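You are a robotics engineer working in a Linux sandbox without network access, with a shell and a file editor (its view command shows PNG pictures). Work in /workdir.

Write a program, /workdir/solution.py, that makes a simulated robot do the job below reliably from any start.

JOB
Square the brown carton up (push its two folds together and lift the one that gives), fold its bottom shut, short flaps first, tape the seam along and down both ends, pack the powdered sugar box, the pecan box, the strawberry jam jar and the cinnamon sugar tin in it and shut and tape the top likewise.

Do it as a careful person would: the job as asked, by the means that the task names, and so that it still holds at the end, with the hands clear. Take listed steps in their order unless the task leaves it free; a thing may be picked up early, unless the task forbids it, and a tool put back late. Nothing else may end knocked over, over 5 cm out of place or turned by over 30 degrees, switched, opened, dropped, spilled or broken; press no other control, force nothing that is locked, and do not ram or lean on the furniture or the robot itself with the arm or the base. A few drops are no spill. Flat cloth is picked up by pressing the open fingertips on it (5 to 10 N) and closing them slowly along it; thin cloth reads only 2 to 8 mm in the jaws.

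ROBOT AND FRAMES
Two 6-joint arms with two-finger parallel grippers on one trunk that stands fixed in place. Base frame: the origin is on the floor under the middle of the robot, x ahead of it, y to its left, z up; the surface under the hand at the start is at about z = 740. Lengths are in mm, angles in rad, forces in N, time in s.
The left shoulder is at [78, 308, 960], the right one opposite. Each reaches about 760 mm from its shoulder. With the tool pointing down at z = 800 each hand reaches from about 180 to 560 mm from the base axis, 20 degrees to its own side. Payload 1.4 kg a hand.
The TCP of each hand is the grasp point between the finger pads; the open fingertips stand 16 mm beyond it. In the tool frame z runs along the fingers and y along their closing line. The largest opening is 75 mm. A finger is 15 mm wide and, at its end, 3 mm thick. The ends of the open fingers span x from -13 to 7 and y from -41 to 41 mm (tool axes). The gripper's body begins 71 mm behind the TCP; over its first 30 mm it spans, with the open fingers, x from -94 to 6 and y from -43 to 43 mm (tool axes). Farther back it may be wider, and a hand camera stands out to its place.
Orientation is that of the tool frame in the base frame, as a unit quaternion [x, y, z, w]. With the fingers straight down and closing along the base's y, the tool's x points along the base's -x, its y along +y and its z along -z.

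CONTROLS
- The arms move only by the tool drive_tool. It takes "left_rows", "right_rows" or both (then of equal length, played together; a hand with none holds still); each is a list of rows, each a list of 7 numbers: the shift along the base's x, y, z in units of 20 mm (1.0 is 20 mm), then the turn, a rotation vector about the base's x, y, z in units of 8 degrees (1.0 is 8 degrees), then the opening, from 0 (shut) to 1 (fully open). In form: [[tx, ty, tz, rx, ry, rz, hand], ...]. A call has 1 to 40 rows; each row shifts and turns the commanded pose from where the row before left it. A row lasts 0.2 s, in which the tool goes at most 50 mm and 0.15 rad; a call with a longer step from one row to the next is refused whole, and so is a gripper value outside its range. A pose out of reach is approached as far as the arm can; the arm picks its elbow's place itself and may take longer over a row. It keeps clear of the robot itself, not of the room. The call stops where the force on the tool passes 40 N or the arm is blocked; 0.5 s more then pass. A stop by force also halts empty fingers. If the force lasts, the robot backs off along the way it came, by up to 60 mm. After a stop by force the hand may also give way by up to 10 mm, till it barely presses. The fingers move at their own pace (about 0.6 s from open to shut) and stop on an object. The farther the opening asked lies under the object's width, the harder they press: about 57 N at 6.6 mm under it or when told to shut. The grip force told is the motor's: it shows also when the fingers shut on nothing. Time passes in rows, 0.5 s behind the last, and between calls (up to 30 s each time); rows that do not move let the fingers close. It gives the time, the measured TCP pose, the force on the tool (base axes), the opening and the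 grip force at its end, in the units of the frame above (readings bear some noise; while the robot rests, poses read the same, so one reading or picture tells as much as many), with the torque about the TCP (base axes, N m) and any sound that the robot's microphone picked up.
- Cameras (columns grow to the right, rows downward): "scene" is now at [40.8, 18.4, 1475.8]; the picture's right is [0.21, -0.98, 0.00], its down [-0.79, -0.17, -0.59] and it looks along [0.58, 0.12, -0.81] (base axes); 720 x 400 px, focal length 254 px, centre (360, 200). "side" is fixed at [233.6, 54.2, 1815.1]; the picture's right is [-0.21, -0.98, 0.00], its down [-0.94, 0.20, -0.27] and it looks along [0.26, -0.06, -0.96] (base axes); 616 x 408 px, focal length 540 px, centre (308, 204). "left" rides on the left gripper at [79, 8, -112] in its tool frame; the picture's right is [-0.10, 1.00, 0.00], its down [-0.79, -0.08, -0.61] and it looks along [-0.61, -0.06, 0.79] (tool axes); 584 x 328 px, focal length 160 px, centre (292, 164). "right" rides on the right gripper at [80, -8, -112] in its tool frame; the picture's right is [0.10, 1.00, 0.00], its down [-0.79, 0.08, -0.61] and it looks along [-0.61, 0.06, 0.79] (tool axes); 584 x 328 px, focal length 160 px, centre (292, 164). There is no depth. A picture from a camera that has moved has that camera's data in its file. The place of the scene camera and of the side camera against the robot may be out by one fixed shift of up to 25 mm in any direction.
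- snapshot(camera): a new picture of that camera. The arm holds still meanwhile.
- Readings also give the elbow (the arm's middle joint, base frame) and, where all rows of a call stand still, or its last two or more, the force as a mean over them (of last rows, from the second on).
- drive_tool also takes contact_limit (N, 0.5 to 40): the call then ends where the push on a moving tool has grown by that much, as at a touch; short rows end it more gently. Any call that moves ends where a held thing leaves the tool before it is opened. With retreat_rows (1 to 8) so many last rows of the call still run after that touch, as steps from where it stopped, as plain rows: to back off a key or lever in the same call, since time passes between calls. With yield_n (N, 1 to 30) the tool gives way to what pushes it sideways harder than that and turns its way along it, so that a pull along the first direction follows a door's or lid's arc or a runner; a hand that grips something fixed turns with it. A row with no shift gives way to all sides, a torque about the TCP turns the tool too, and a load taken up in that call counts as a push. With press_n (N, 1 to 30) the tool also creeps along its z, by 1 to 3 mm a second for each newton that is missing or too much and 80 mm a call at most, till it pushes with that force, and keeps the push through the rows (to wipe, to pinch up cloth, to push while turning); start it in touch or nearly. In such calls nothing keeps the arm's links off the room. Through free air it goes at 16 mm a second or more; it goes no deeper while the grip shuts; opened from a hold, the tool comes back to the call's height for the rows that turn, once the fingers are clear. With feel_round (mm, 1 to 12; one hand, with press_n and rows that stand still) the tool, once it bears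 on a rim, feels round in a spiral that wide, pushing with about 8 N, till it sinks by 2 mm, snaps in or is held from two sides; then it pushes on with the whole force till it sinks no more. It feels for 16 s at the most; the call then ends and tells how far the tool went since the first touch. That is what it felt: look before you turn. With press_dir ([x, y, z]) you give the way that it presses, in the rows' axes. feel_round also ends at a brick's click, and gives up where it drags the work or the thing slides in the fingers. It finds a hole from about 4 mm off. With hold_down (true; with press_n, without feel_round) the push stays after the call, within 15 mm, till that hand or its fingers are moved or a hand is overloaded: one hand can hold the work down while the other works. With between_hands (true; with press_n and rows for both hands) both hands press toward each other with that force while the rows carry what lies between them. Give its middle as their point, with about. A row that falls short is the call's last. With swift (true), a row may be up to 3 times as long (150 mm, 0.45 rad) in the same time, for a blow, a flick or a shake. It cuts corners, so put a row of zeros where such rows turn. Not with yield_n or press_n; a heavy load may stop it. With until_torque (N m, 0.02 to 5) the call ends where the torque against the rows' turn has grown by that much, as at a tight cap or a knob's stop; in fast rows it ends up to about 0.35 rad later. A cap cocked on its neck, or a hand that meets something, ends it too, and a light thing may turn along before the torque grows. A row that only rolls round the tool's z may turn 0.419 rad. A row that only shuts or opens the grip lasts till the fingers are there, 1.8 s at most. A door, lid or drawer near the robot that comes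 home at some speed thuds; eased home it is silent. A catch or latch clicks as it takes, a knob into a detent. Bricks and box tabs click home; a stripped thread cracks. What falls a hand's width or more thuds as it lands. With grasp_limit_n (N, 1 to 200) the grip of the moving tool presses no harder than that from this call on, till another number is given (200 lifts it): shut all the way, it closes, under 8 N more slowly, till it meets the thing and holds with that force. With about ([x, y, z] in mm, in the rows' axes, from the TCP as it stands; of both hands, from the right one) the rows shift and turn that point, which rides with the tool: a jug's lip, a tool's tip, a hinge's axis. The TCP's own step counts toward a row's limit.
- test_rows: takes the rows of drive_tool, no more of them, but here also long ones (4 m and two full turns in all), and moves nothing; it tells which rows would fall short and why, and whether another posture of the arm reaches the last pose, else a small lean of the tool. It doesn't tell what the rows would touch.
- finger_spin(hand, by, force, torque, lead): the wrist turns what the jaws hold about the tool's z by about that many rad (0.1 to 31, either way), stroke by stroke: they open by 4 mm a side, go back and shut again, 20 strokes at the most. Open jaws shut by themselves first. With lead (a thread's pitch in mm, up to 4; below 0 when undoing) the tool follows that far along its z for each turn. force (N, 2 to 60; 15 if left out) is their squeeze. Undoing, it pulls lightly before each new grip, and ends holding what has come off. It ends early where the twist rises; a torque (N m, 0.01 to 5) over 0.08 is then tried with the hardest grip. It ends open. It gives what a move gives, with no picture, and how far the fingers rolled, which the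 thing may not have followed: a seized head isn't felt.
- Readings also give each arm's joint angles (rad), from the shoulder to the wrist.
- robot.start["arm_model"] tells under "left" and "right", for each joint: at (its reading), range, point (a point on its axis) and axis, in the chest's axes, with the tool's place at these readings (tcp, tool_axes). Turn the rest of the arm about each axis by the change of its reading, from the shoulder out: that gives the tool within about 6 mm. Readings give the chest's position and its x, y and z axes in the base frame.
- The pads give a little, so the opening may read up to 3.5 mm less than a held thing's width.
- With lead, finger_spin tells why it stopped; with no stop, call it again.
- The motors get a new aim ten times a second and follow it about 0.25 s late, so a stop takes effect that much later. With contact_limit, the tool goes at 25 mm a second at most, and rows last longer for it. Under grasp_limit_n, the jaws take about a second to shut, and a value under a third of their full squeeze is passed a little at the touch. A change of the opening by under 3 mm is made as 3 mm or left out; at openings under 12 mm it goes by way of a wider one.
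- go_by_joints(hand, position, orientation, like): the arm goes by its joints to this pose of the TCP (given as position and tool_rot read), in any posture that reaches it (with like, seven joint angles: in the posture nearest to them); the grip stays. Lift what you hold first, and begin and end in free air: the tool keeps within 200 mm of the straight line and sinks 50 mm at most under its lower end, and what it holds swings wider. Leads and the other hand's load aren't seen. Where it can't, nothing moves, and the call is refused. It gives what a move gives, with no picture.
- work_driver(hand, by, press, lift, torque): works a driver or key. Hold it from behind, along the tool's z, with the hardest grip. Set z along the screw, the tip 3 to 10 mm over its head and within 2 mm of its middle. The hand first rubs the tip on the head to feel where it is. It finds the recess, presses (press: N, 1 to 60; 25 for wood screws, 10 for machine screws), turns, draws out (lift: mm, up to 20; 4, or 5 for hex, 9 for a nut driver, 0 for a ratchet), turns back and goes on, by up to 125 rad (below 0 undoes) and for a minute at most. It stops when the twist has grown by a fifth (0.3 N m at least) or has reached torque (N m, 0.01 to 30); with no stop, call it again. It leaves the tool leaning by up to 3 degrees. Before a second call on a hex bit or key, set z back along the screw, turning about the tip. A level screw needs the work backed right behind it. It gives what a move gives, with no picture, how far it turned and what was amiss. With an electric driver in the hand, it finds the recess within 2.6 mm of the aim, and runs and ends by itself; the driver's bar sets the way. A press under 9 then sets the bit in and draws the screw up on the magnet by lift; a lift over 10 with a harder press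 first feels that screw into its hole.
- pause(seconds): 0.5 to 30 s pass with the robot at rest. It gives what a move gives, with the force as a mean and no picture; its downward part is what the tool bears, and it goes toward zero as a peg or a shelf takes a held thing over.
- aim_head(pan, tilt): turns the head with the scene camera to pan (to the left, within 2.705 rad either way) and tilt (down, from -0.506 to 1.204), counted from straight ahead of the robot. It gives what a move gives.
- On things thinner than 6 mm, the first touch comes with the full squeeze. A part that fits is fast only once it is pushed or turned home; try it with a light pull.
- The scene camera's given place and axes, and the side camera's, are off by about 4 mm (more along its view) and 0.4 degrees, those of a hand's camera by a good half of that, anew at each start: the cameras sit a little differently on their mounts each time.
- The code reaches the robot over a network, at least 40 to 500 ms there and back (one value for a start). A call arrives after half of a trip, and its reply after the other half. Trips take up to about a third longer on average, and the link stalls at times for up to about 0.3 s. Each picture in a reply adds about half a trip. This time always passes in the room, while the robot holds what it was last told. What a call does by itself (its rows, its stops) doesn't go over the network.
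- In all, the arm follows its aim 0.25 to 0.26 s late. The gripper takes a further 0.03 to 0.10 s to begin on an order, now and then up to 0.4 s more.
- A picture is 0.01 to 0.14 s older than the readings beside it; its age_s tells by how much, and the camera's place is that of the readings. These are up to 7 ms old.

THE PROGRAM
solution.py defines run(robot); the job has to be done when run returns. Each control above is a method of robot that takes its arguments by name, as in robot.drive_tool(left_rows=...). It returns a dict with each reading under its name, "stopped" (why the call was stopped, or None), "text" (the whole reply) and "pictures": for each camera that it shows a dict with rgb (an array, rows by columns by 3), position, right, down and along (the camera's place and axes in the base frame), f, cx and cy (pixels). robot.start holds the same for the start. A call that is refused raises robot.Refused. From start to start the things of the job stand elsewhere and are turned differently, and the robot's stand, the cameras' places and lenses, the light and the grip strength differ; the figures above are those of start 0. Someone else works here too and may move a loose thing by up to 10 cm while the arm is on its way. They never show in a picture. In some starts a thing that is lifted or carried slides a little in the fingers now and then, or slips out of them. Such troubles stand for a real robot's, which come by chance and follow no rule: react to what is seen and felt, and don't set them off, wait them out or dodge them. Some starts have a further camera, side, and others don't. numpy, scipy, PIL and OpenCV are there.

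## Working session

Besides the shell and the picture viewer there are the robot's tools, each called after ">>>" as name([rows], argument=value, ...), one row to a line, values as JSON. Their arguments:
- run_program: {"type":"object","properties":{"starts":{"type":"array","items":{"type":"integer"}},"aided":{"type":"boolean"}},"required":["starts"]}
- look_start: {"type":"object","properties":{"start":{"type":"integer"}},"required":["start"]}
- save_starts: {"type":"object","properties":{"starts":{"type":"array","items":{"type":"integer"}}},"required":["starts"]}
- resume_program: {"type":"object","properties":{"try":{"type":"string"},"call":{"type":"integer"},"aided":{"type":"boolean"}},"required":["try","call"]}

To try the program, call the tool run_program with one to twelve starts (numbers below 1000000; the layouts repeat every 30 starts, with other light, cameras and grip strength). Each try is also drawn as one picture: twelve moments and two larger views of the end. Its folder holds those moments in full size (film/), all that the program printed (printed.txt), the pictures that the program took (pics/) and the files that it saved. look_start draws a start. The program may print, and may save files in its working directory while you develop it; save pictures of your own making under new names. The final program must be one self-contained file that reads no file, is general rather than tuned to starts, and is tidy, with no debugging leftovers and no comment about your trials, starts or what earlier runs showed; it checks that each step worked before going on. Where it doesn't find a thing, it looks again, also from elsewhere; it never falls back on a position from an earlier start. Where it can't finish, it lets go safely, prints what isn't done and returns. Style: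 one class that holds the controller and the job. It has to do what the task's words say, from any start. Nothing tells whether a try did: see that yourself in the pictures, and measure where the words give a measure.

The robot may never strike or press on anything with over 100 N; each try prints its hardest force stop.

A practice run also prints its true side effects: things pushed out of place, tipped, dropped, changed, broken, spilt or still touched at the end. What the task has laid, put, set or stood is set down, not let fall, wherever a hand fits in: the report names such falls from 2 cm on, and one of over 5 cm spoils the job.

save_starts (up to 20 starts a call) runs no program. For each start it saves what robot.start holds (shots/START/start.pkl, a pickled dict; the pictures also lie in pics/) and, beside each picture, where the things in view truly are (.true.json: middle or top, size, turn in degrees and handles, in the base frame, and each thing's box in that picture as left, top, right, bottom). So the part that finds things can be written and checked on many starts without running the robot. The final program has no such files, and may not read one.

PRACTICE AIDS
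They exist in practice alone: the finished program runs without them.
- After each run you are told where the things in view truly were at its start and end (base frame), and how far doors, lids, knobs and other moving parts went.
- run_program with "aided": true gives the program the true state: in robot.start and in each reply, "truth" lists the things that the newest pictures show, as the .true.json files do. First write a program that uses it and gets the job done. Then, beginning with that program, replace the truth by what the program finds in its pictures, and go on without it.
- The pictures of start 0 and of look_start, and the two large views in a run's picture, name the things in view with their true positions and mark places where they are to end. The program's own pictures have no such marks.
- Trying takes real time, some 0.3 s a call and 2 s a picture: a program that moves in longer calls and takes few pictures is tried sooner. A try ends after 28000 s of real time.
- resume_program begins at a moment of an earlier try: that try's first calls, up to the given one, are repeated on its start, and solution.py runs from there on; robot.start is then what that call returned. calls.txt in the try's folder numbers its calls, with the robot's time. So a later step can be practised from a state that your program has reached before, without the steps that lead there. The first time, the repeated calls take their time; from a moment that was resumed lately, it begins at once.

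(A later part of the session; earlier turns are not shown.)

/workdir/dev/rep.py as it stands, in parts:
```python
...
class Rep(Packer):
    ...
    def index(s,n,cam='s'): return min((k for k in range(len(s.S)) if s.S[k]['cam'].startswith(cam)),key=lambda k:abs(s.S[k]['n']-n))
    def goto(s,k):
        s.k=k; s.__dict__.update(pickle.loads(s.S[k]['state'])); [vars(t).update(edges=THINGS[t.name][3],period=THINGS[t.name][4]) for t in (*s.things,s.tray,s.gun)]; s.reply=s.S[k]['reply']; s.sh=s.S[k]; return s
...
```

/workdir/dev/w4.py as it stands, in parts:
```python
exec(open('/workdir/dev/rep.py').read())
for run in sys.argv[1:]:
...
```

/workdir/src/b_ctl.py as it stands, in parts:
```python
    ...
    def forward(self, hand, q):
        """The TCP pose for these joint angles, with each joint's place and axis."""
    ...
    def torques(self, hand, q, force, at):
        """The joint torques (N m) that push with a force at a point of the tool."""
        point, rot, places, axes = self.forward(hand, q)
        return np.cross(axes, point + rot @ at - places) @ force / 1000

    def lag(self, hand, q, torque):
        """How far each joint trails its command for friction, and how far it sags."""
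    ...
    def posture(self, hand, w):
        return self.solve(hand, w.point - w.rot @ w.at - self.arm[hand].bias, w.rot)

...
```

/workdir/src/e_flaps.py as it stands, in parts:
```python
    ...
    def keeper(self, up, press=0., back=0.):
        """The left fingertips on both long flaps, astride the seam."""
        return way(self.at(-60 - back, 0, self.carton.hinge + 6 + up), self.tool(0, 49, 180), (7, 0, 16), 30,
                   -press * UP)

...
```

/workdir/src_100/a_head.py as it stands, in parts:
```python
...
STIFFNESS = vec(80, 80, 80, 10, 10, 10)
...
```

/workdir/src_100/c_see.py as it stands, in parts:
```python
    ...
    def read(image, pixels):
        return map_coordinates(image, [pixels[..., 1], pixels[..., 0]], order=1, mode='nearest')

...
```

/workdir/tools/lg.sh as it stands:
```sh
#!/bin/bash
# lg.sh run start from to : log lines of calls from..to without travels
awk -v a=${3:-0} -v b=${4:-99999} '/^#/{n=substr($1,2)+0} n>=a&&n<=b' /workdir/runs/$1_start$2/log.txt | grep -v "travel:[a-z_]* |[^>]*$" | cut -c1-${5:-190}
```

```bash
cd /workdir; grep -h -A3 "fold_longs:[0-9]* l(.*F([-0-9]*,[-0-9]*,-\([5-9]\|1[0-9]\)) w30" runs/09[6-9]*/log.txt runs/10*/log.txt | grep "fold_longs" | cut -c1-170 | awk 'NR<=70'
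```

```text
#276 fold_longs:23 l(-61,-11,179) e(-1,-11,-6) F(1,1,-10) w30 r(76,37,203) e(-1,16,19) F(1,-1,-4) w42 | c 398,-273,126 yaw -65 th 88 bB=90 fB=89 lB=90 rB=90 fT=6
#277 fold_longs:24 r(125,0,239) e(0,0,0) F(0,0,0) w42 | c 401,-273,126 yaw -65 th 88 bB=90 fB=89 lB=90 rB=90 fT=4
#855 fold_longs:23 l(-64,-5,110) e(-4,-5,-5) F(0,1,-9) w30 r(72,38,134) e(-5,17,19) F(1,-3,-1) w42 | c 420,-261,58 yaw -71 th 92 bT=90 fT=90 lT=90 rT=90
#856 fold_longs:24 r(123,-1,172) e(-2,-1,2) F(0,0,0) w42 | c 420,-261,58 yaw -71 th 92 bT=90 fT=90 lT=90 rT=90
#210 fold_longs:23 l(-63,-6,181) e(-3,-6,-4) F(-1,1,-7) w30 r(77,40,201) e(0,19,17) F(1,-2,-3) w42 | c 416,-233,126 yaw -63 th 87 bB=90 fB=90 lB=90 rB=90 fT=7
#211 fold_longs:24 r(126,-1,241) e(1,-1,2) F(0,1,-1) w42 | c 419,-232,126 yaw -64 th 87 bB=90 fB=90 lB=90 rB=90 fT=4
#218 fold_longs:23 l(-60,-3,182) e(0,-3,-3) F(0,0,-9) w30 r(74,38,203) e(-3,17,19) F(1,-2,-3) w42 | c 422,-236,126 yaw -66 th 89 bB=90 fB=90 lB=90 rB=90 fT=6
#219 fold_longs:24 r(122,-1,240) e(-3,-1,1) F(0,0,0) w42 | c 425,-234,126 yaw -66 th 89 bB=90 fB=90 lB=90 rB=90 fT=3
#682 fold_longs:23 l(-63,-2,112) e(-3,-2,-3) F(1,0,-10) w30 r(73,39,133) e(-4,18,18) F(1,-3,-2) w42 | c 407,-230,57 yaw -65 th 92 bT=90 fT=90 lT=90 rT=90
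#683 fold_longs:24 r(121,-4,170) e(-4,-4,0) F(0,0,0) w42 | c 406,-231,57 yaw -65 th 92 bT=90 fT=90 lT=90 rT=90
#251 fold_longs:23 l(-64,-4,179) e(-4,-4,-5) F(0,0,-8) w30 r(76,41,201) e(-1,20,17) F(1,-4,0) w42 | c 426,-225,126 yaw -64 th 88 bB=90 fB=90 lB=90 rB=90 fT=5
#252 fold_longs:24 r(123,1,240) e(-2,1,1) F(0,-3,3) w42 | c 428,-224,126 yaw -65 th 88 bB=90 fB=90 lB=90 rB=90 fT=3
#745 fold_longs:23 l(-66,-6,111) e(-6,-6,-4) F(0,1,-8) w30 r(76,42,128) e(-1,21,13) F(1,-5,3) w42 | c 422,-217,57 yaw -58 th 92 bT=90 fT=90 lT=90 rT=90
#746 fold_longs:24 r(121,4,170) e(-4,4,0) F(0,-5,6) w42 | c 422,-217,57 yaw -59 th 92 bT=90 fT=90 lT=90 rT=90
#195 fold_longs:23 l(-65,2,181) e(-5,2,-3) F(-1,0,-7) w30 r(79,26,198) e(2,5,13) F(0,-1,0) w42 | c 420,-262,126 yaw -59 th 92 bB=90 fB=90 lB=90 rB=90
#196 fold_longs:24 r(125,1,242) e(0,1,2) F(0,0,1) w42 | c 420,-262,126 yaw -59 th 92 bB=90 fB=90 lB=90 rB=90
#651 fold_longs:23 l(-67,4,112) e(-7,4,-3) F(0,-1,-8) w30 r(74,21,127) e(-3,0,12) F(0,3,-6) w42 | c 428,-254,57 yaw -63 th 88 bT=90 fT=90 lT=90 rT=90
#652 fold_longs:24 r(124,1,172) e(-1,1,2) F(0,-1,1) w42 | c 428,-254,57 yaw -63 th 88 bT=90 fT=90 lT=90 rT=90
#184 fold_longs:23 l(-62,-7,185) e(-2,-7,0) F(0,1,-9) w30 r(74,38,199) e(-3,17,14) F(1,-3,-1) w42 | c 421,-240,126 yaw -59 th 87 fT=10
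#185 fold_longs:24 r(124,0,239) e(-1,0,0) F(0,-1,2) w42 | c 426,-238,126 yaw -59 th 87 fT=6
#704 fold_longs:23 l(-62,4,115) e(-2,4,0) F(-1,-1,-8) w30 r(72,20,127) e(-5,-1,12) F(0,1,-4) w42 | c 420,-208,57 yaw -61 th 93 
#705 fold_longs:24 r(121,-1,170) e(-4,-1,0) F(0,-2,3) w42 | c 420,-208,57 yaw -61 th 93 
#726 fold_longs:23 l(-61,-3,117) e(-1,-3,2) F(-1,0,-8) w30 r(79,38,132) e(2,17,17) F(0,-2,-2) w42 | c 432,-223,57 yaw -62 th 92 
#727 fold_longs:24 r(123,-3,172) e(-2,-3,2) F(0,1,0) w42 | c 432,-223,57 yaw -62 th 92 
#189 fold_longs:23 l(-53,9,198) e(7,9,14) F(1,-1,-11) w30 r(78,41,195) e(1,20,10) F(1,-4,1) w42 | c 420,-236,126 yaw -61 th 87 bB=71 fB=82 rB=93 bT=-4 fT=7  >>stopped in 
#191 fold_longs:23 l(-61,-6,184) e(-1,-6,-1) F(1,1,-10) w30 r(76,38,200) e(-1,17,16) F(1,-2,-2) w42 | c 419,-245,126 yaw -60 th 88 bT=-3 fT=6
#192 fold_longs:24 r(125,0,238) e(0,0,-2) F(0,-1,2) w42 | c 423,-243,126 yaw -60 th 88 fT=3
#713 fold_longs:23 l(-62,0,113) e(-2,0,-2) F(1,0,-10) w30 r(81,40,131) e(4,19,16) F(0,-2,-3) w42 | c 438,-242,57 yaw -67 th 92 
#714 fold_longs:24 r(125,-4,169) e(0,-4,-1) F(0,2,-2) w42 | c 438,-243,57 yaw -68 th 92 
#158 fold_longs:23 l(-59,-5,182) e(1,-5,-2) F(0,1,-9) w30 r(75,38,201) e(-1,17,17) F(1,-2,-3) w42 | c 426,-245,126 yaw -60 th 88 fT=9
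#159 fold_longs:24 r(125,-1,239) e(0,-1,0) F(0,0,0) w42 | c 431,-242,126 yaw -60 th 88 fT=5
#659 fold_longs:23 l(-62,2,112) e(-2,2,-3) F(-1,0,-8) w30 r(75,19,129) e(-2,-2,14) F(0,3,-6) w42 | c 420,-218,57 yaw -59 th 92 
#660 fold_longs:24 r(125,-2,173) e(0,-2,3) F(0,0,1) w42 | c 420,-218,57 yaw -59 th 92 
#270 fold_longs:23 l(-62,-6,181) e(-2,-6,-3) F(0,1,-9) w30 r(76,38,203) e(-1,17,18) F(0,-2,-3) w42 | c 400,-237,126 yaw -61 th 88 fT=7
#271 fold_longs:24 r(125,0,241) e(0,0,1) F(0,0,0) w42 | c 403,-235,126 yaw -61 th 88 fT=4
#212 fold_longs:23 l(-64,-4,180) e(-4,-4,-5) F(-1,0,-8) w30 r(79,38,200) e(2,17,15) F(0,-2,-2) w42 | c 427,-232,126 yaw -65 th 88 fT=7
#213 fold_longs:24 r(124,-1,242) e(-1,-1,2) F(0,0,0) w42 | c 430,-231,126 yaw -65 th 88 fT=4
#673 fold_longs:20 l(-25,-17,215) e(35,-17,78) F(4,2,-9) w30 | c 445,-240,110 yaw -81 th 94 up[70,72,-4] fT=72
#737 fold_longs:23 l(-63,2,112) e(-2,2,-3) F(-1,0,-8) w30 r(75,15,128) e(-2,-6,13) F(-1,4,-8) w42 | c 431,-204,57 yaw -63 th 92 
#738 fold_longs:24 r(125,-3,171) e(0,-3,1) F(0,1,-1) w42 | c 431,-204,57 yaw -63 th 92 
#201 fold_longs:23 l(-49,4,206) e(11,4,21) F(-1,0,-10) w30 r(79,42,196) e(2,21,11) F(1,-3,0) w42 | c 409,-240,126 yaw -66 th 90 bB=67 fB=74 lB=88 rB=95 bT=-3 fT=6  >>stop
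#219 fold_longs:16 l(-64,0,179) e(-4,0,-6) F(0,0,-8) w30 r(78,-7,192) e(1,-7,12) F(-1,3,-6) w44 | c 419,-233,126 yaw -63 th 89 bT=4
#220 fold_longs:17 r(124,-1,242) e(-1,-1,3) F(0,0,0) w44 | c 417,-234,126 yaw -63 th 89 
#192 fold_longs:16 l(-63,2,181) e(-3,2,-4) F(1,0,-10) w30 r(74,-1,191) e(-3,-1,11) F(0,1,-3) w44 | c 431,-218,126 yaw -57 th 87 
#193 fold_longs:17 r(124,2,241) e(-1,2,2) F(0,-1,2) w44 | c 432,-218,126 yaw -57 th 87 
#357 fold_longs:16 l(-58,11,185) e(2,11,1) F(0,-1,-9) w30 r(68,-5,189) e(-2,-5,4) F(0,1,-1) w52 | c 441,-217,126 yaw -64 th 89 bT=5  >>stopped in row 8 (left hand): the a
#185 fold_longs:11 l(-44,-7,260) e(16,-7,53) F(5,1,-8) w30 | c 433,-190,158 yaw -63 th 93 up[-54,-84,-2] fB=63 lB=92 bT=5 fT=-5
#224 fold_longs:16 l(-65,-1,178) e(-5,-1,-7) F(-1,0,-7) w30 r(71,-2,192) e(1,-2,7) F(0,1,-2) w52 | c 431,-215,126 yaw -58 th 88 
#225 fold_longs:17 r(125,-4,234) e(0,-4,-6) F(0,0,0) w52 | c 431,-215,126 yaw -58 th 88 
#743 fold_longs:16 l(-65,2,110) e(-5,2,-5) F(1,0,-10) w30 r(67,0,123) e(-3,0,8) F(1,0,-3) w52 | c 417,-207,57 yaw -59 th 92 
#744 fold_longs:17 r(123,-2,165) e(-2,-2,-5) F(-1,-2,3) w52 | c 417,-207,57 yaw -59 th 92 
#255 fold_longs:13 l(-51,11,188) e(9,11,3) F(0,-1,-10) w30 r(74,-7,196) e(-3,-7,16) F(0,3,-5) w44 | c 431,-253,126 yaw -61 th 88 bB=85  >>stopped in row 8 (left hand): th
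#294 fold_longs:13 l(-59,-1,185) e(1,-1,1) F(-1,0,-8) w30 r(77,-3,196) e(0,-3,17) F(0,2,-5) w44 | c 421,-260,126 yaw -62 th 87   >>stopped in row 8 (left hand): the arm w
#314 fold_longs:13 l(-63,-3,180) e(-3,-3,-4) F(1,0,-9) w30 r(79,0,196) e(2,0,16) F(0,2,-6) w44 | c 419,-250,126 yaw -60 th 87 bT=3
#315 fold_longs:14 r(124,0,241) e(-1,0,1) F(0,0,0) w44 | c 419,-250,126 yaw -60 th 87 
```

```bash
cd /workdir; cat > dev/k1.py <<'E'
exec(open('/workdir/dev/rep.py').read())
P=Rep('101_53'); P.goto(P.index(253,'l'))
for F in (9,8,7,6):
    w=P.keeper(0,F); q=P.posture('left',w)[0]; t=P.torques('left',q,w.force,w.at); push=np.degrees(t/STIFFNESS)
    lead=np.linalg.norm(P.forward('left',q+1.15*push)[0]-P.forward('left',q)[0]); push*=min(1,100/lead)
    f,sag=P.lag('left',q,t); tot=push+np.sign(push)*f+sag
    print(F,round(lead),push.round(1),tot.round(1),np.linalg.norm(P.forward('left',q+tot)[0]-P.forward('left',q)[0]).round(), q.round())
E
python3 dev/k1.py; tools/lg.sh 100 81 440 640 200
```

```text
9 97 [0. 4. 3. 8. 0. 0.] [ 0.  5.  3. 10.  2.  0.] 102.0 [-54.  43.  67.  22.  -6.   5.]
8 87 [0. 3. 2. 7. 0. 0.] [0. 4. 3. 9. 1. 0.] 94.0 [-54.  43.  67.  22.  -6.   5.]
7 76 [0. 3. 2. 6. 0. 0.] [0. 4. 3. 8. 1. 0.] 86.0 [-54.  43.  67.  22.  -6.   5.]
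6 66 [0. 2. 2. 6. 0. 0.] [0. 4. 2. 7. 1. 0.] 77.0 [-54.  43.  67.  22.  -6.   5.]
#444 pick:5 l(-453,170,87) e(1,0,-2) F(0,0,0) w72 sugar(-454,165,22) h4,36 | c 437,-234,58 yaw -60 th 92 
  #445 look_at powde l75/39 d(2,0,4) (-2,1,0)
#446 pick:5 l(-457,164,50) e(-1,1,-1) F(0,0,1) w72 sugar(-454,165,22) h4,36 | c 437,-234,58 yaw -60 th 92 
  #447 look_at powde l75/45 d(0,0,2) (-2,0,0)
#448 pick:10 l(-455,164,29) e(-1,1,0) F(0,0,-1) w72 sugar(-454,165,22) h4,36 | c 437,-234,58 yaw -60 th 92 
#449 pick:12 l(-455,164,28) e(-1,1,-1) F(0,0,0) w49 sugar(-454,163,22) h4,36 | c 437,-234,58 yaw -60 th 92 
#450 pick:17 l(-456,163,90) e(-2,0,1) F(0,0,1) w49 sugar(-454,163,82) h64,37 | c 437,-234,58 yaw -60 th 92 
#452 relay:4 l(-223,49,41) e(0,-1,2) F(0,0,-3) w49 sugar(-222,49,38) h20,36 | c 437,-234,58 yaw -60 th 92 
#454 relay:6 l(-226,49,20) e(-2,-1,-2) F(0,0,0) w49 sugar(-224,49,18) h0,36 | c 437,-234,58 yaw -60 th 92 
#455 relay:9 l(-226,49,20) e(-2,0,-2) F(0,0,2) w72 sugar(-224,49,18) h0,36 | c 437,-234,58 yaw -60 th 92 
#456 relay:10 l(-224,50,86) e(0,0,1) F(0,0,-1) w72 sugar(-224,49,18) h0,36 | c 437,-234,58 yaw -60 th 92 
== pack the things 1 (call 457)
   chosen powdered sugar box (376,-19,740) right None of 4
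#460 pick:5 r(-226,45,79) e(-4,-5,-6) F(2,1,5) w74 sugar(-224,49,18) h0,36 | c 438,-234,58 yaw -60 th 92 
  #463 look_at powde r85/30 d(6,0,9) (7,1,-1)
#464 pick:5 r(-223,56,46) e(-2,1,-1) F(1,0,3) w74 sugar(-224,49,18) h0,36 | c 438,-234,58 yaw -60 th 92 
  #467 look_at powde r87/38 d(0,-3,2) (7,1,-2)
#468 pick:10 r(-222,57,24) e(-1,2,-1) F(0,0,1) w74 sugar(-224,49,18) h0,36 | c 438,-234,58 yaw -60 th 92 
#471 pick:12 r(-221,54,25) e(0,-1,0) F(0,0,-2) w49 sugar(-227,50,18) h0,36 | c 438,-234,58 yaw -60 th 92 
#472 pick:17 r(-220,53,85) e(1,-3,0) F(0,0,1) w49 sugar(-226,49,76) h58,37 | c 438,-234,58 yaw -60 th 92 
#474 stow:3 r(-47,-1,186) e(0,-1,-4) F(0,-1,1) w49 sugar(-54,-1,183) h160,45 | c 437,-234,58 yaw -60 th 92 
  #479 look s63 r56 r(-46,0,190)d(1,0,-1) err(4,3,0,-1) 
#480 stow:6 r(-48,34,84) e(-1,-2,-1) F(0,0,0) w49 sugar(-60,32,81) h55,51 | c 440,-233,58 yaw -59 th 92 
#481 stow:7 r(-48,35,53) e(-1,-1,-2) F(0,0,-1) w49 sugar(-59,34,52) h26,52 | c 442,-233,58 yaw -59 th 92 
#482 stow:8 r(-47,35,46) e(0,-1,3) F(0,0,-4) w49 sugar(-59,34,46) h20,51 | c 442,-233,58 yaw -59 th 92 
#483 stow:13 r(-47,32,45) e(0,-1,2) F(0,0,-2) w61 sugar(-62,38,25) h7,37 | c 445,-232,58 yaw -57 th 92 bT=4  >>the right forearm leant on something, up to 4 N
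#484 stow:14 r(-51,-4,213) e(-4,-4,-2) F(1,0,2) w61 sugar(-62,38,25) h7,37 | c 445,-232,58 yaw -57 th 92 
== pack the things 2 (call 484)
   chosen pecan box (309,161,744) left (374,-18,740) of 3
#488 pick:5 l(-413,79,85) e(-1,-1,0) F(0,0,-1) w69 pecan(-412,76,20) h4,32 | c 445,-232,58 yaw -57 th 92 
  #489 look_at pecan l75/40 d(2,0,3) (-1,0,0)
#490 pick:5 l(-414,77,47) e(-2,2,-1) F(0,0,0) w69 pecan(-412,76,20) h4,32 | c 445,-232,58 yaw -57 th 92 
  #492 look_at pecan l79/44 d(-1,-4,1) (-1,0,0)
#493 pick:10 l(-411,74,25) e(1,-1,0) F(0,0,0) w69 pecan(-412,76,20) h4,32 | c 445,-232,58 yaw -57 th 92 
#494 pick:12 l(-412,73,24) e(0,-1,-1) F(0,0,1) w47 pecan(-411,74,20) h4,32 | c 445,-232,58 yaw -57 th 92 
#495 pick:17 l(-412,74,86) e(0,0,1) F(0,0,-1) w47 pecan(-410,75,80) h64,32 | c 445,-232,58 yaw -57 th 92 
#497 relay:4 l(-224,48,37) e(0,0,2) F(0,0,-2) w47 pecan(-222,49,34) h18,32 | c 445,-232,58 yaw -57 th 92 
#498 relay:6 l(-224,49,19) e(-1,0,1) F(0,0,-3) w47 pecan(-222,49,16) h0,32 | c 445,-232,58 yaw -57 th 92 
#499 relay:9 l(-224,49,18) e(-1,0,0) F(0,0,0) w70 pecan(-222,49,16) h0,32 | c 445,-232,58 yaw -57 th 92 
#500 relay:10 l(-223,50,83) e(0,1,2) F(0,0,-2) w70 pecan(-222,49,16) h0,32 | c 445,-232,58 yaw -57 th 92 
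== pack the things 3 (call 501)
   chosen pecan box (378,-19,740) right None of 3
#504 pick:5 r(-226,45,73) e(-5,-7,-9) F(2,1,8) w70 pecan(-222,49,16) h0,32 | c 445,-232,58 yaw -57 th 92 
  #508 look_at pecan r83/27 d(-2,-10,3) (5,1,-1)
#509 pick:5 r(-221,52,40) e(-1,-2,-3) F(1,0,3) w70 pecan(-222,49,16) h0,32 | c 446,-232,58 yaw -57 th 92 
  #513 look_at pecan r84/37 d(2,0,5) (6,1,-1)
#514 pick:10 r(-221,58,21) e(-1,4,0) F(0,0,1) w70 pecan(-222,49,16) h0,32 | c 446,-232,58 yaw -57 th 92 
#518 pick:12 r(-220,67,26) e(0,13,5) F(0,-1,-1) w47 pecan(-230,56,16) h0,32 | c 446,-232,58 yaw -57 th 92 
#519 pick:17 r(-218,52,82) e(2,-3,1) F(0,0,1) w47 pecan(-230,42,72) h55,35 | c 446,-232,58 yaw -57 th 92 
#521 stow:3 r(46,-2,188) e(-1,-2,-2) F(0,-1,0) w47 pecan(50,0,185) h163,44 | c 445,-232,58 yaw -57 th 92 
  #526 look s64 r69 r(46,-5,190)d(3,5,-1) err(4,2,0,-1) 
#528 stow:6 r(47,34,85) e(0,-2,0) F(-1,-1,1) w47 pecan(46,31,84) h59,50 | c 445,-232,58 yaw -57 th 92 
#529 stow:7 r(47,36,55) e(1,0,0) F(-1,-1,1) w47 pecan(47,32,54) h30,49 | c 445,-232,58 yaw -57 th 92 
#530 stow:8 r(41,23,30) e(-6,-13,-13) F(-1,0,1) w47 pecan(40,19,30) h7,46 | c 445,-232,58 yaw -57 th 92 
#531 stow:13 r(40,21,31) e(-7,-12,-12) F(-1,-1,2) w59 pecan(41,20,23) h7,33 | c 445,-232,58 yaw -57 th 92 
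#532 stow:14 r(44,-3,213) e(-3,-3,-2) F(1,0,-1) w59 pecan(41,19,23) h7,33 | c 445,-232,58 yaw -57 th 92 
== pack the things 4 (call 532)
   chosen strawberry jam jar (443,186,744) left (374,-18,740) of 2
#536 pick:5 l(-356,222,94) e(1,-1,-3) F(0,0,-3) w70 jar(-357,219,26) h4,44 | c 445,-232,58 yaw -57 th 92 
  #539 look_at straw l67/59 d(3,1,7) (-1,4,0)
#540 pick:5 l(-361,220,62) e(0,0,3) F(0,0,-2) w70 jar(-357,219,26) h4,44 | c 445,-232,58 yaw -57 th 92 
  #542 look_at straw l65/59 d(0,0,-1) (-1,3,0)
#543 pick:10 l(-360,221,38) e(0,1,1) F(0,0,-1) w70 jar(-357,219,26) h4,44 | c 445,-232,58 yaw -57 th 92 
#544 pick:12 l(-361,220,37) e(0,0,0) F(0,0,0) w48 jar(-356,219,26) h4,44 | c 445,-232,58 yaw -57 th 92 
#545 pick:17 l(-360,222,99) e(1,2,2) F(0,0,-3) w48 jar(-355,220,84) h62,45 | c 445,-232,58 yaw -57 th 92 
#547 relay:4 l(-222,54,48) e(1,0,1) F(0,0,-2) w48 jar(-221,52,38) h16,44 | c 445,-232,58 yaw -57 th 92 
#550 relay:6 l(-224,54,32) e(0,0,2) F(0,0,-3) w48 jar(-222,53,22) h0,44 | c 445,-232,58 yaw -57 th 92 
#551 relay:9 l(-224,54,29) e(0,0,-1) F(0,0,0) w72 jar(-222,53,22) h0,44 | c 445,-232,58 yaw -57 th 92 
#552 relay:10 l(-223,55,94) e(0,1,1) F(0,0,-2) w72 jar(-222,53,22) h0,44 | c 445,-232,58 yaw -57 th 92 
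== pack the things 5 (call 553)
   chosen strawberry jam jar (376,-21,740) right None of 2
#556 pick:5 r(-219,48,87) e(-3,-6,-6) F(1,-1,1) w72 jar(-218,-11,22) h0,44 | c 445,-232,58 yaw -57 th 92 
  #560 look_at straw r66/47 d(5,-1,3) (4,3,0)
!! TROUBLE the strawberry jam jar has been moved
#561 let_go:withdraw r(-242,51,196) e(-3,-1,-2) F(0,0,1) w72 jar(-218,-11,22) h0,44 | c 445,-232,58 yaw -57 th 92 
== find the carton again 1 (call 562)
  #563 look s65 err(5,2,0,-1) n=0/0 f=2/1
== pack the things 6 (call 563)
   chosen strawberry jam jar (324,-59,740) right None of 2
#566 pick:5 r(-214,-15,87) e(-1,-4,-6) F(1,0,1) w72 jar(-218,-11,22) h0,44 | c 446,-232,58 yaw -57 th 92 
  #569 look_at straw r67/50 d(4,1,5) (3,0,0)
#570 pick:5 r(-215,-8,53) e(-1,0,-2) F(1,0,-1) w72 jar(-218,-11,22) h0,44 | c 446,-232,58 yaw -57 th 92 
  #572 look_at straw r63/51 d(0,0,2) (3,2,0)
#573 pick:10 r(-217,-8,31) e(-2,0,-2) F(1,0,-1) w72 jar(-218,-11,22) h0,44 | c 446,-232,58 yaw -57 th 92 
#577 pick:12 r(-217,-1,33) e(-2,7,0) F(0,-1,0) w48 jar(-218,-7,22) h0,44 | c 446,-232,58 yaw -57 th 92 
#578 pick:17 r(-212,-9,92) e(3,-1,-1) F(-1,0,2) w48 jar(-215,-14,79) h56,46 | c 446,-232,58 yaw -57 th 92 
#580 stow:3 r(-49,-3,186) e(0,-3,-4) F(0,-1,2) w48 jar(-53,-1,176) h150,52 | c 445,-232,58 yaw -57 th 92 
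  #585 look s62 r51 r(-52,2,188)d(-2,2,-2) err(5,2,0,-1) 
#587 stow:6 r(-51,-27,83) e(-2,-1,-2) F(1,0,3) w48 jar(-55,-26,75) h51,48 | c 445,-232,58 yaw -57 th 92 
#588 stow:7 r(-50,-26,59) e(-1,-1,-1) F(1,0,3) w48 jar(-54,-26,51) h28,47 | c 445,-232,58 yaw -57 th 92 
#589 stow:8 r(-42,-15,49) e(7,10,1) F(0,-1,2) w48 jar(-45,-15,42) h18,48 | c 449,-225,59 yaw -61 th 92   >>the right forearm leant on something, up to 5 N
#590 stow:13 r(-42,-14,47) e(7,9,-1) F(0,-1,3) w61 jar(-34,-15,29) h2,55 | c 446,-228,58 yaw -60 th 92 bT=-4  >>the right forearm leant on something, up to 5 N
#591 stow:14 r(-53,-4,213) e(-4,-4,-2) F(1,-1,3) w61 jar(-34,-19,29) h2,54 | c 444,-230,58 yaw -58 th 92   >>the right forearm leant on something, up to 4 N
== pack the things 7 (call 591)
   chosen cinnamon sugar tin (390,104,744) right None of 1
#595 pick:5 r(-326,125,91) e(-5,-7,-2) F(3,-1,6) w75 tin(-320,129,24) h4,40 | c 444,-230,58 yaw -58 th 92 
  #599 look_at cinna r66/46 d(17,10,21) (11,0,0)
#600 pick:5 r(-321,139,55) e(-4,2,0) F(2,-1,4) w75 tin(-320,129,24) h4,40 | c 444,-230,58 yaw -58 th 92 
  #604 look_at cinna r74/46 d(1,-5,2) (8,0,0)
#605 pick:10 r(-320,131,24) e(-1,-4,-9) F(1,-1,4) w75 tin(-320,129,24) h4,40 | c 444,-230,58 yaw -58 th 92 
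#609 pick:12 r(-320,136,39) e(-1,1,6) F(0,1,-2) w54 tin(-321,131,24) h4,40 | c 444,-230,58 yaw -58 th 92 
#610 pick:17 r(-318,131,88) e(1,-4,-5) F(1,-1,2) w54 tin(-321,128,73) h52,41 | c 444,-230,58 yaw -58 th 92 
#612 stow:3 r(49,-3,188) e(0,-2,-2) F(-1,-1,2) w54 tin(40,0,177) h153,47 | c 444,-230,58 yaw -58 th 92 
  #617 look s61 r62 r(51,5,189)d(0,4,-1) err(5,3,0,0) 
#619 stow:6 r(49,-20,87) e(0,5,2) F(0,-1,1) w54 tin(40,-23,79) h57,43 | c 442,-230,58 yaw -58 th 92 
#620 stow:7 r(50,-20,69) e(1,5,9) F(1,-1,-2) w54 tin(41,-24,61) h39,43 | c 441,-231,58 yaw -57 th 92 
#621 stow:8 r(53,-18,65) e(4,7,17) F(1,0,-7) w54 tin(46,-21,60) h38,43 | c 442,-230,58 yaw -57 th 92 
!! TROUBLE the cinnamon sugar tin does not come down in the carton
#622 let_go:withdraw r(54,-23,137) e(1,-5,2) F(0,0,-2) w54 tin(44,-24,128) h105,46 | c 442,-230,58 yaw -57 th 92 
== find the carton again 2 (call 623)
  #624 look s66 err(4,3,0,0) n=0/-1 f=-1/-1
== pack the things 8 (call 624)
#626 stow:3 r(51,-3,188) e(2,-3,-2) F(-2,-1,3) w54 tin(42,-2,178) h154,47 | c 405,-326,58 yaw -82 th 92 
  #631 look s66 r65 r(52,5,188)d(4,5,-1) err(4,3,0,0) 
#633 stow:6 r(49,-23,85) e(0,2,0) F(-1,-1,2) w54 tin(36,-27,77) h55,44 | c 401,-325,58 yaw -81 th 92 
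#634 stow:7 r(50,-21,67) e(1,4,7) F(0,-1,-2) w54 tin(38,-27,61) h38,45 | c 401,-325,58 yaw -81 th 92 
#635 stow:8 r(53,-21,62) e(4,4,14) F(1,0,-7) w54 tin(42,-25,58) h38,41 | c 401,-325,58 yaw -81 th 92 
#636 stow:13 r(43,-21,45) e(-6,2,-3) F(0,-1,1) w66 tin(36,-26,47) h12,69 | c 393,-325,58 yaw -80 th 92   >>the right forearm leant on something, up to 4 N
#637 stow:14 r(46,-5,212) e(-3,-5,-3) F(1,0,0) w66 tin(37,-39,35) h7,56 | c 393,-325,58 yaw -80 th 92 
== fold the short top flaps 0 (call 637)
#640 take_ends:3 l(-132,1,77) e(-3,1,-2) F(1,0,-1) w0 r(128,-4,78) e(-1,-4,-1) F(-1,0,0) w75 | c 393,-325,58 yaw -80 th 92 
  #647 look s62 l67 r67 l(-127,24,77)d(-2,6,-3) r(136,11,83)d(3,4,0) err(4,3,0,0) 
  #654 look s61 l68 r66 l(-128,-2,76)d(2,-1,-3) r(124,-2,76)d(1,2,1) err(5,3,0,0) 
```

```bash
cd /workdir; cat src/h_pack.py src/z_main.py
```

```text
    # ------------------------------------------------------------------ packing

    @staticmethod
    def on_thing(thing, rot, up=0.):
        """The open fingertips round the top of a thing, or so far over it."""
        beyond = rot[:, 2] * (14, 14, 0) * bool(thing.disc)
        return way(thing.foot + beyond + UP * (thing.size[2] - 11 + up), rot, TIP, min(OPEN, thing.size[0] + 22), ZERO)

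    def choose_take(self, thing, blocks):
        """The right hand on a thing, tilted as it has to be inside the carton."""
        inward = atan2(*(self.arm['right'].base - thing.foot)[1::-1])
        cameras = [inward + by for by in (80, -80, 100, -100, 50, -50)] if thing.disc else [thing.yaw + 90, thing.yaw - 90]
        options = ((None, [self.on_thing(thing, tool(camera, 14, camera), up) for up in (0, 60)]) for camera in cameras)
        return self.choose('right', options, blocks, bare=0, enough=10)

    def relay_places(self, thing, blocks):
        """The thing as it would stand at free places on the table or the tray, with the right hand's rate there."""
        tray, places = self.thing_block(self.tray), []
        others = [part for part in blocks[1:] if not np.allclose(part[0], tray[0])]
        grid = product(np.arange(self.edge + 40, 480, 14), range(-130, 101, 14))
        for x, y in sorted(grid, key=lambda place: math.dist(place, (375, -20))):
            inside = np.abs((vec(x, y, 0) - tray[0]) @ tray[1])[:2].max() < 100
            for yaw in (0,) if thing.disc else range(0, 180, 20):
                there = changed(thing, foot=vec(x, y, TABLE + 4 * inside), yaw=yaw)
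                rim = there.foot + UP * 3 + thing.size * np.array([(a, b, 0) for a in (-.5, 0, .5) for b in (-.5, 0, .5)]) @ rot_z(yaw).T
                free = 90 - np.abs((rim - tray[0]) @ tray[1]).max() if inside else self.gaps(rim, [tray]).min() - 10
                if min(free, self.gaps(rim, others).min() - 12, rim[:, 0].min() - self.edge - 15) > 0:
                    places.append((self.choose_take(there, blocks)[0], there))
            if sum(worth >= 10 for worth, _ in places) > 40:
                break
        return sorted(places, key=lambda place: -min(10, place[0]))[:60]

    def choose_relay(self, thing, blocks):
        """The left hand's grasp of a thing, as upright as can be, and where it sets it for the right one."""
        outward = atan2(*(thing.foot - self.arm['left'].base)[1::-1])
        cameras = [outward + by for by in (180, 150, -150, 120, -120)] if thing.disc else [thing.yaw + 90, thing.yaw - 90]
        places, best = self.relay_places(thing, blocks), (-1e9, None, None)
        for tilt, square in ((0, 1), (12, 1), (22, 1), (12, 0), (30, 1), (38, 1), (22, 0), (46, 1), (54, 1), (30, 0)):
            for camera in cameras:
                rot = tool(camera + 180 * (cos(camera - outward) < 0) if square else outward, tilt, camera)
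                grasp = self.rate('left', [self.on_thing(thing, rot, up) for up in (0, 60)], blocks, 0, best[0])
                for (taken, there), half in product(places, range(0, 360, 40 if thing.disc else 180)):
                    if min(grasp, taken) > best[0] and best[0] < 10:
                        there = changed(there, yaw=there.yaw + half)
                        ways = [self.on_thing(there, self.set_down(rot, there.yaw - thing.yaw), up) for up in (0, 60)]
                        worth = min(grasp, taken, self.rate('left', ways, blocks, 0, best[0]))
                        best = max(best, (worth, rot, there), key=lambda option: option[0])
        return best

    @staticmethod
    def set_down(rot, turn):
        """A grasp's axes, turned, and tipped so that the thing, which the jaws have aligned, stands level."""
        return rot_z(turn) @ turned(np.cross(rot[:, 1], unit(rot[:, 1] * (1, 1, 0))) * 58) @ rot

    def choose_thing(self, things):
        """The first thing that can well be taken, the hand and its axes for it, and where the left one sets it."""
        best = (-1e9,)
        for thing in things:
            blocks = self.room(but=thing)
            worth, _, ways = self.choose_take(thing, blocks)
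            options = [(worth + 3, thing, 'right', ways[0].rot, None)]
            if worth < 5:
                worth, rot, there = self.choose_relay(thing, blocks)
                options.append((worth, thing, 'left', rot, there))
            best = max(best, *options, key=lambda option: option[0])
            if best[0] >= 8:
                break
        return best[1:]

    def pick(self, thing, hand, rot):
        """Comes down over a thing, looking twice, grips it lightly and lifts it."""
        low = self.on_thing(thing, rot)
        self.travel(hand, moved(low, UP * 60))
        for up, slack in ((60, 35), (22, 14)):
            self.go(8, **{hand: moved(low, UP * up)})
            yaw = thing.yaw
            if self.look_at(thing, hand) > slack:
                raise Trouble(f'the {thing.name} has been moved')
            low = self.on_thing(thing, rot_z(thing.yaw - yaw) @ low.rot)
        self.go(6, **{hand: [moved(low, UP * 20), low]})
        self.settle(hand)
        self.go(rows=7, squeeze=20, **{hand: way(grip=0)})
        if abs(self.width(hand) + 1.5 - thing.size[0]) > 6:
            raise Trouble(f'the fingers have missed the {thing.name}')
        thing.held, thing.grasp = hand, low.rot
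        self.load(hand, [self.thing_block(thing)], (1.2, thing.foot))
        self.go(10, **{hand: moved(low, UP * 60, grip=0)})

    def relay(self, thing):
        """Sets a thing down on the table or the tray."""
        hand, low = thing.held, self.on_thing(thing.relay, self.set_down(thing.grasp, thing.relay.yaw - thing.yaw))
        self.travel(hand, moved(low, UP * 50, grip=0), 25)
        self.go(8, **{hand: moved(low, UP * 14, grip=0)})
        self.settle(hand)
        self.go(3, **{hand: [moved(low, -3 * UP, grip=0), way(force=-2 * UP)]})
        self.load(hand)
        thing.held, thing.foot, thing.yaw = None, thing.relay.foot, thing.relay.yaw
        self.go(rows=4, **{hand: way(grip=low.grip, force=ZERO)})
        self.go(12, **{hand: moved(low, UP * 60)})
        self.park(hand)

    def in_carton(self, thing, high, share, grip=0.):
        """The right fingertips over a thing's place in the carton, gone this share of the way to its row.

        Only the gripper's body enters the carton: its camera and its wrist stay above the flaps.
        """
        x, y, lean, tilt = (49, -25, -4, 14) if thing.disc else (47, 36, 15, 16)
        camera = 90 - 90 * thing.end
        rot = rot_x(lean * share + np.interp(high, (140, 235), (0, 12))) @ tool(camera, tilt, camera)
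        return way(self.at(x * thing.end, y * share, high), rot_z(self.carton.yaw) @ rot, TIP, grip)

    def stow(self, thing):
        """Stands what the right hand holds in its corner of the carton."""
        self.travel('right', self.in_carton(thing, 235, 0), 25)
        self.go(8, right=self.in_carton(thing, 190, 0))
        self.line_up(right=self.in_carton(thing, 190, 0))
        low, loose = 48 if thing.disc else 43, thing.size[0] + 11
        self.go(7, right=[self.in_carton(thing, *stop) for stop in ((180, 0), (115, 0), (85, 1))])
        self.go(4, right=self.in_carton(thing, low + 12, 1))
        self.go(4, right=[self.in_carton(thing, low, 1), way(force=-2.5 * UP)])
        if self.where('right')[2] > TABLE + low + 15:
            raise Trouble(f'the {thing.name} does not come down in the carton')
        self.load('right')
        thing.held, thing.done, thing.foot = None, True, self.where('right') * (1, 1, 0) + UP * (TABLE + 7)
        self.go(rows=4, right=self.in_carton(thing, low, .9, loose))
        self.go(7, right=[moved(self.in_carton(thing, *stop, loose), force=ZERO)
                          for stop in ((70, .85), (110, 0), (215, 0))])

    def pack(self):
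        """Takes a thing one stage on: into the carton, or first within the right hand's reach."""
        thing = next((thing for thing in self.things if thing.held), None)
        if not thing:
            self.centre_open()
            self.park(*HANDS)
            things = next(filter(None, map(self.find_things, self.glances())), None)
            self.face_work()
            if not things:
                raise Trouble('a thing to be packed does not show')
            thing, hand, rot, there = self.choose_thing(things)
            thing.relay = there or changed(thing)
            self.pick(thing, hand, rot)
        if thing.held == 'left':
            self.relay(thing)
        else:
            self.stow(thing)

    # ------------------------------------------------------------------ the job

    def choose_spot(self):
        """The work spot: in reach of both hands, with room for the carton to turn beside the tray."""
        for y in range(-225, -266, -10):
            foot = vec(435 + (y + 225) / 4, y, TABLE)
            if self.gaps(foot[None], [self.thing_block(self.tray)])[0] > 145:
                break
        self.spot = Record(foot=foot, yaw=atan2(y - 300, foot[0] - 60) - 6.5)

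    def withdraw(self, hand):
        """Draws a hand back out of the work; it keeps what it carries, but lets go of anything else."""
        arm, rot = self.arm[hand], self.pose(hand)[1]
        if arm.cargo and self.width(hand) < 12:
            self.load(hand)
            for thing in (*self.things, self.gun):
                if thing.held == hand:
                    thing.held, thing.foot = None, vec(*self.pose(hand)[0][:2], TABLE)
        if np.linalg.norm(self.aim(hand).point - self.aside(hand).point) > 30:
            if not arm.cargo and self.width(hand) > arm.grip + .8:
                self.go(rows=4, **{hand: way(self.where(hand), rot, arm.at, min(OPEN, self.width(hand) + 20), ZERO)})
            self.let_go(**{hand: UP * 70 if arm.cargo else UP * 10 - rot[:, 2] * 100})

    def back_off(self):
        """Takes both hands aside after trouble; what lies where is then in doubt."""
        self.lost += 1
        for move, *hand in ((self.withdraw, 'right'), (self.withdraw, 'left'), (self.park, 'left'),
                            (self.return_gun,), (self.park, 'right'), (self.park, *HANDS), (self.flee, 'left'),
                            (self.flee, 'right')):
            try:
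                move(*hand)
            except (Trouble, self.robot.Refused) as trouble:
                print('While backing off:', trouble)

    def goals(self):
        """The job in its order: what is to be done, whether it is, the step toward it, and how often to take it."""
        def closing(end, name):
            return [(f'fold the short {name} flaps', lambda: self.sealed > end or not self.open_shorts(),
                     self.fold_next_short, 8),
                    (f'fold the long {name} flaps', lambda: self.sealed > end or self.carton.taped, self.shut_flaps, 5),
                    (f'tape the {name}', lambda: self.sealed > end, self.tape_further, 10)]

        return [('find the things', lambda: self.spot, self.survey, 1),
                ('find the carton again', lambda: not self.lost, self.find_again, 40),
                ('measure the hands', lambda: self.calibrated, self.calibrate, 4),
                ('find the tape gun', lambda: self.gun.held or self.gun.seen, self.seek_gun, 12),
                ('lay the tape gun ready', self.gun_ready, self.ready_gun, 8),
                ('square the carton up', lambda: self.carton.hinge or self.carton.shear > 76, self.square_up, 8),
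                ('stand the carton up', self.stands_ready, self.stand_up, 5),
                *closing(0, 'bottom'),
                ('turn the carton over', lambda: self.carton.hinge == HINGE_UPRIGHT, self.turn_over, 5),
                ('pack the things', lambda: all(thing.done for thing in self.things), self.pack, 24),
                *closing(1, 'top'),
                ('put the tape gun back', lambda: self.gun.done, self.put_gun_back, 4)]

    def take_step(self, name, step):
        try:
            step()
        except (Trouble, self.robot.Refused) as trouble:
            print(f'Trouble with "{name}": {trouble}')
            if self.spot:
                self.back_off()

    def give_up(self, undone):
        """Sets down what the hands hold, and tells what is left to do."""
        for thing in self.things:
            if thing.held:
                self.take_step(f'set the {thing.name} down', lambda: self.relay(thing))
        if self.gun.home and (self.gun.held or self.gun.seen):
            self.take_step('put the tape gun back', lambda: (self.return_gun(), self.put_gun_back()))
        print('Not done:', '; '.join(undone))

    def work(self):
        """Takes the step toward the first goal that is not met, again and again."""
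        goals = self.goals()
        attempts = [0] * len(goals)
        while (k := next((k for k, goal in enumerate(goals) if not goal[1]()), None)) is not None:
            name, _, step, most = goals[k]
            if attempts[k] == most:
                return self.give_up([name] + [goal[0] for goal in goals[k + 1:] if not self.calibrated or not goal[1]()])
            self.attempt = attempts[k]
            attempts[k] += 1
            self.take_step(name, step)
        print('The carton is packed, and taped at both ends.')


def run(robot):
    Packer(robot).work()
```

```bash
cd /workdir; python3 tools/pn.py 3 1 - 100_81#526r 100_81#585r 100_81#617r 100_81#631r 100_81#624s 100_81#647s; sed -n '/== pack the things 0/,/#444/p' runs/100_start81/log.txt | cut -c1-180; grep "scene (" runs/100_start81/log.txt; sed -n 575,590p runs/100_start81/calls.txt | cut -c1-250
```

```text
== pack the things 0 (call 441)
   chosen powdered sugar box (364,241,744) left (374,-18,740) of 4
#444 pick:5 l(-453,170,87) e(1,0,-2) F(0,0,0) w72 sugar(-454,165,22) h4,36 | c 437,-234,58 yaw -60 th 92 
   scene (-2,-3,-8) offsets [0.6, 0.5, 0.1, -0.3, 0.9, -1.8] [-1.0, -0.1, -0.7, 0.8, 0.1, 2.6]
575 1142.0 s drive_tool
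576 1143.3 s drive_tool
577 1145.6 s drive_tool
578 1147.7 s drive_tool
579 1155.8 s drive_tool
580 1157.9 s drive_tool
581 1159.0 s drive_tool
582 1160.3 s drive_tool
583 1161.7 s drive_tool
584 1161.8 s snapshot
585 1162.1 s snapshot
586 1163.8 s drive_tool
587 1168.4 s drive_tool
588 1170.7 s drive_tool
589 1172.5 s drive_tool
590 1174.2 s drive_tool
```

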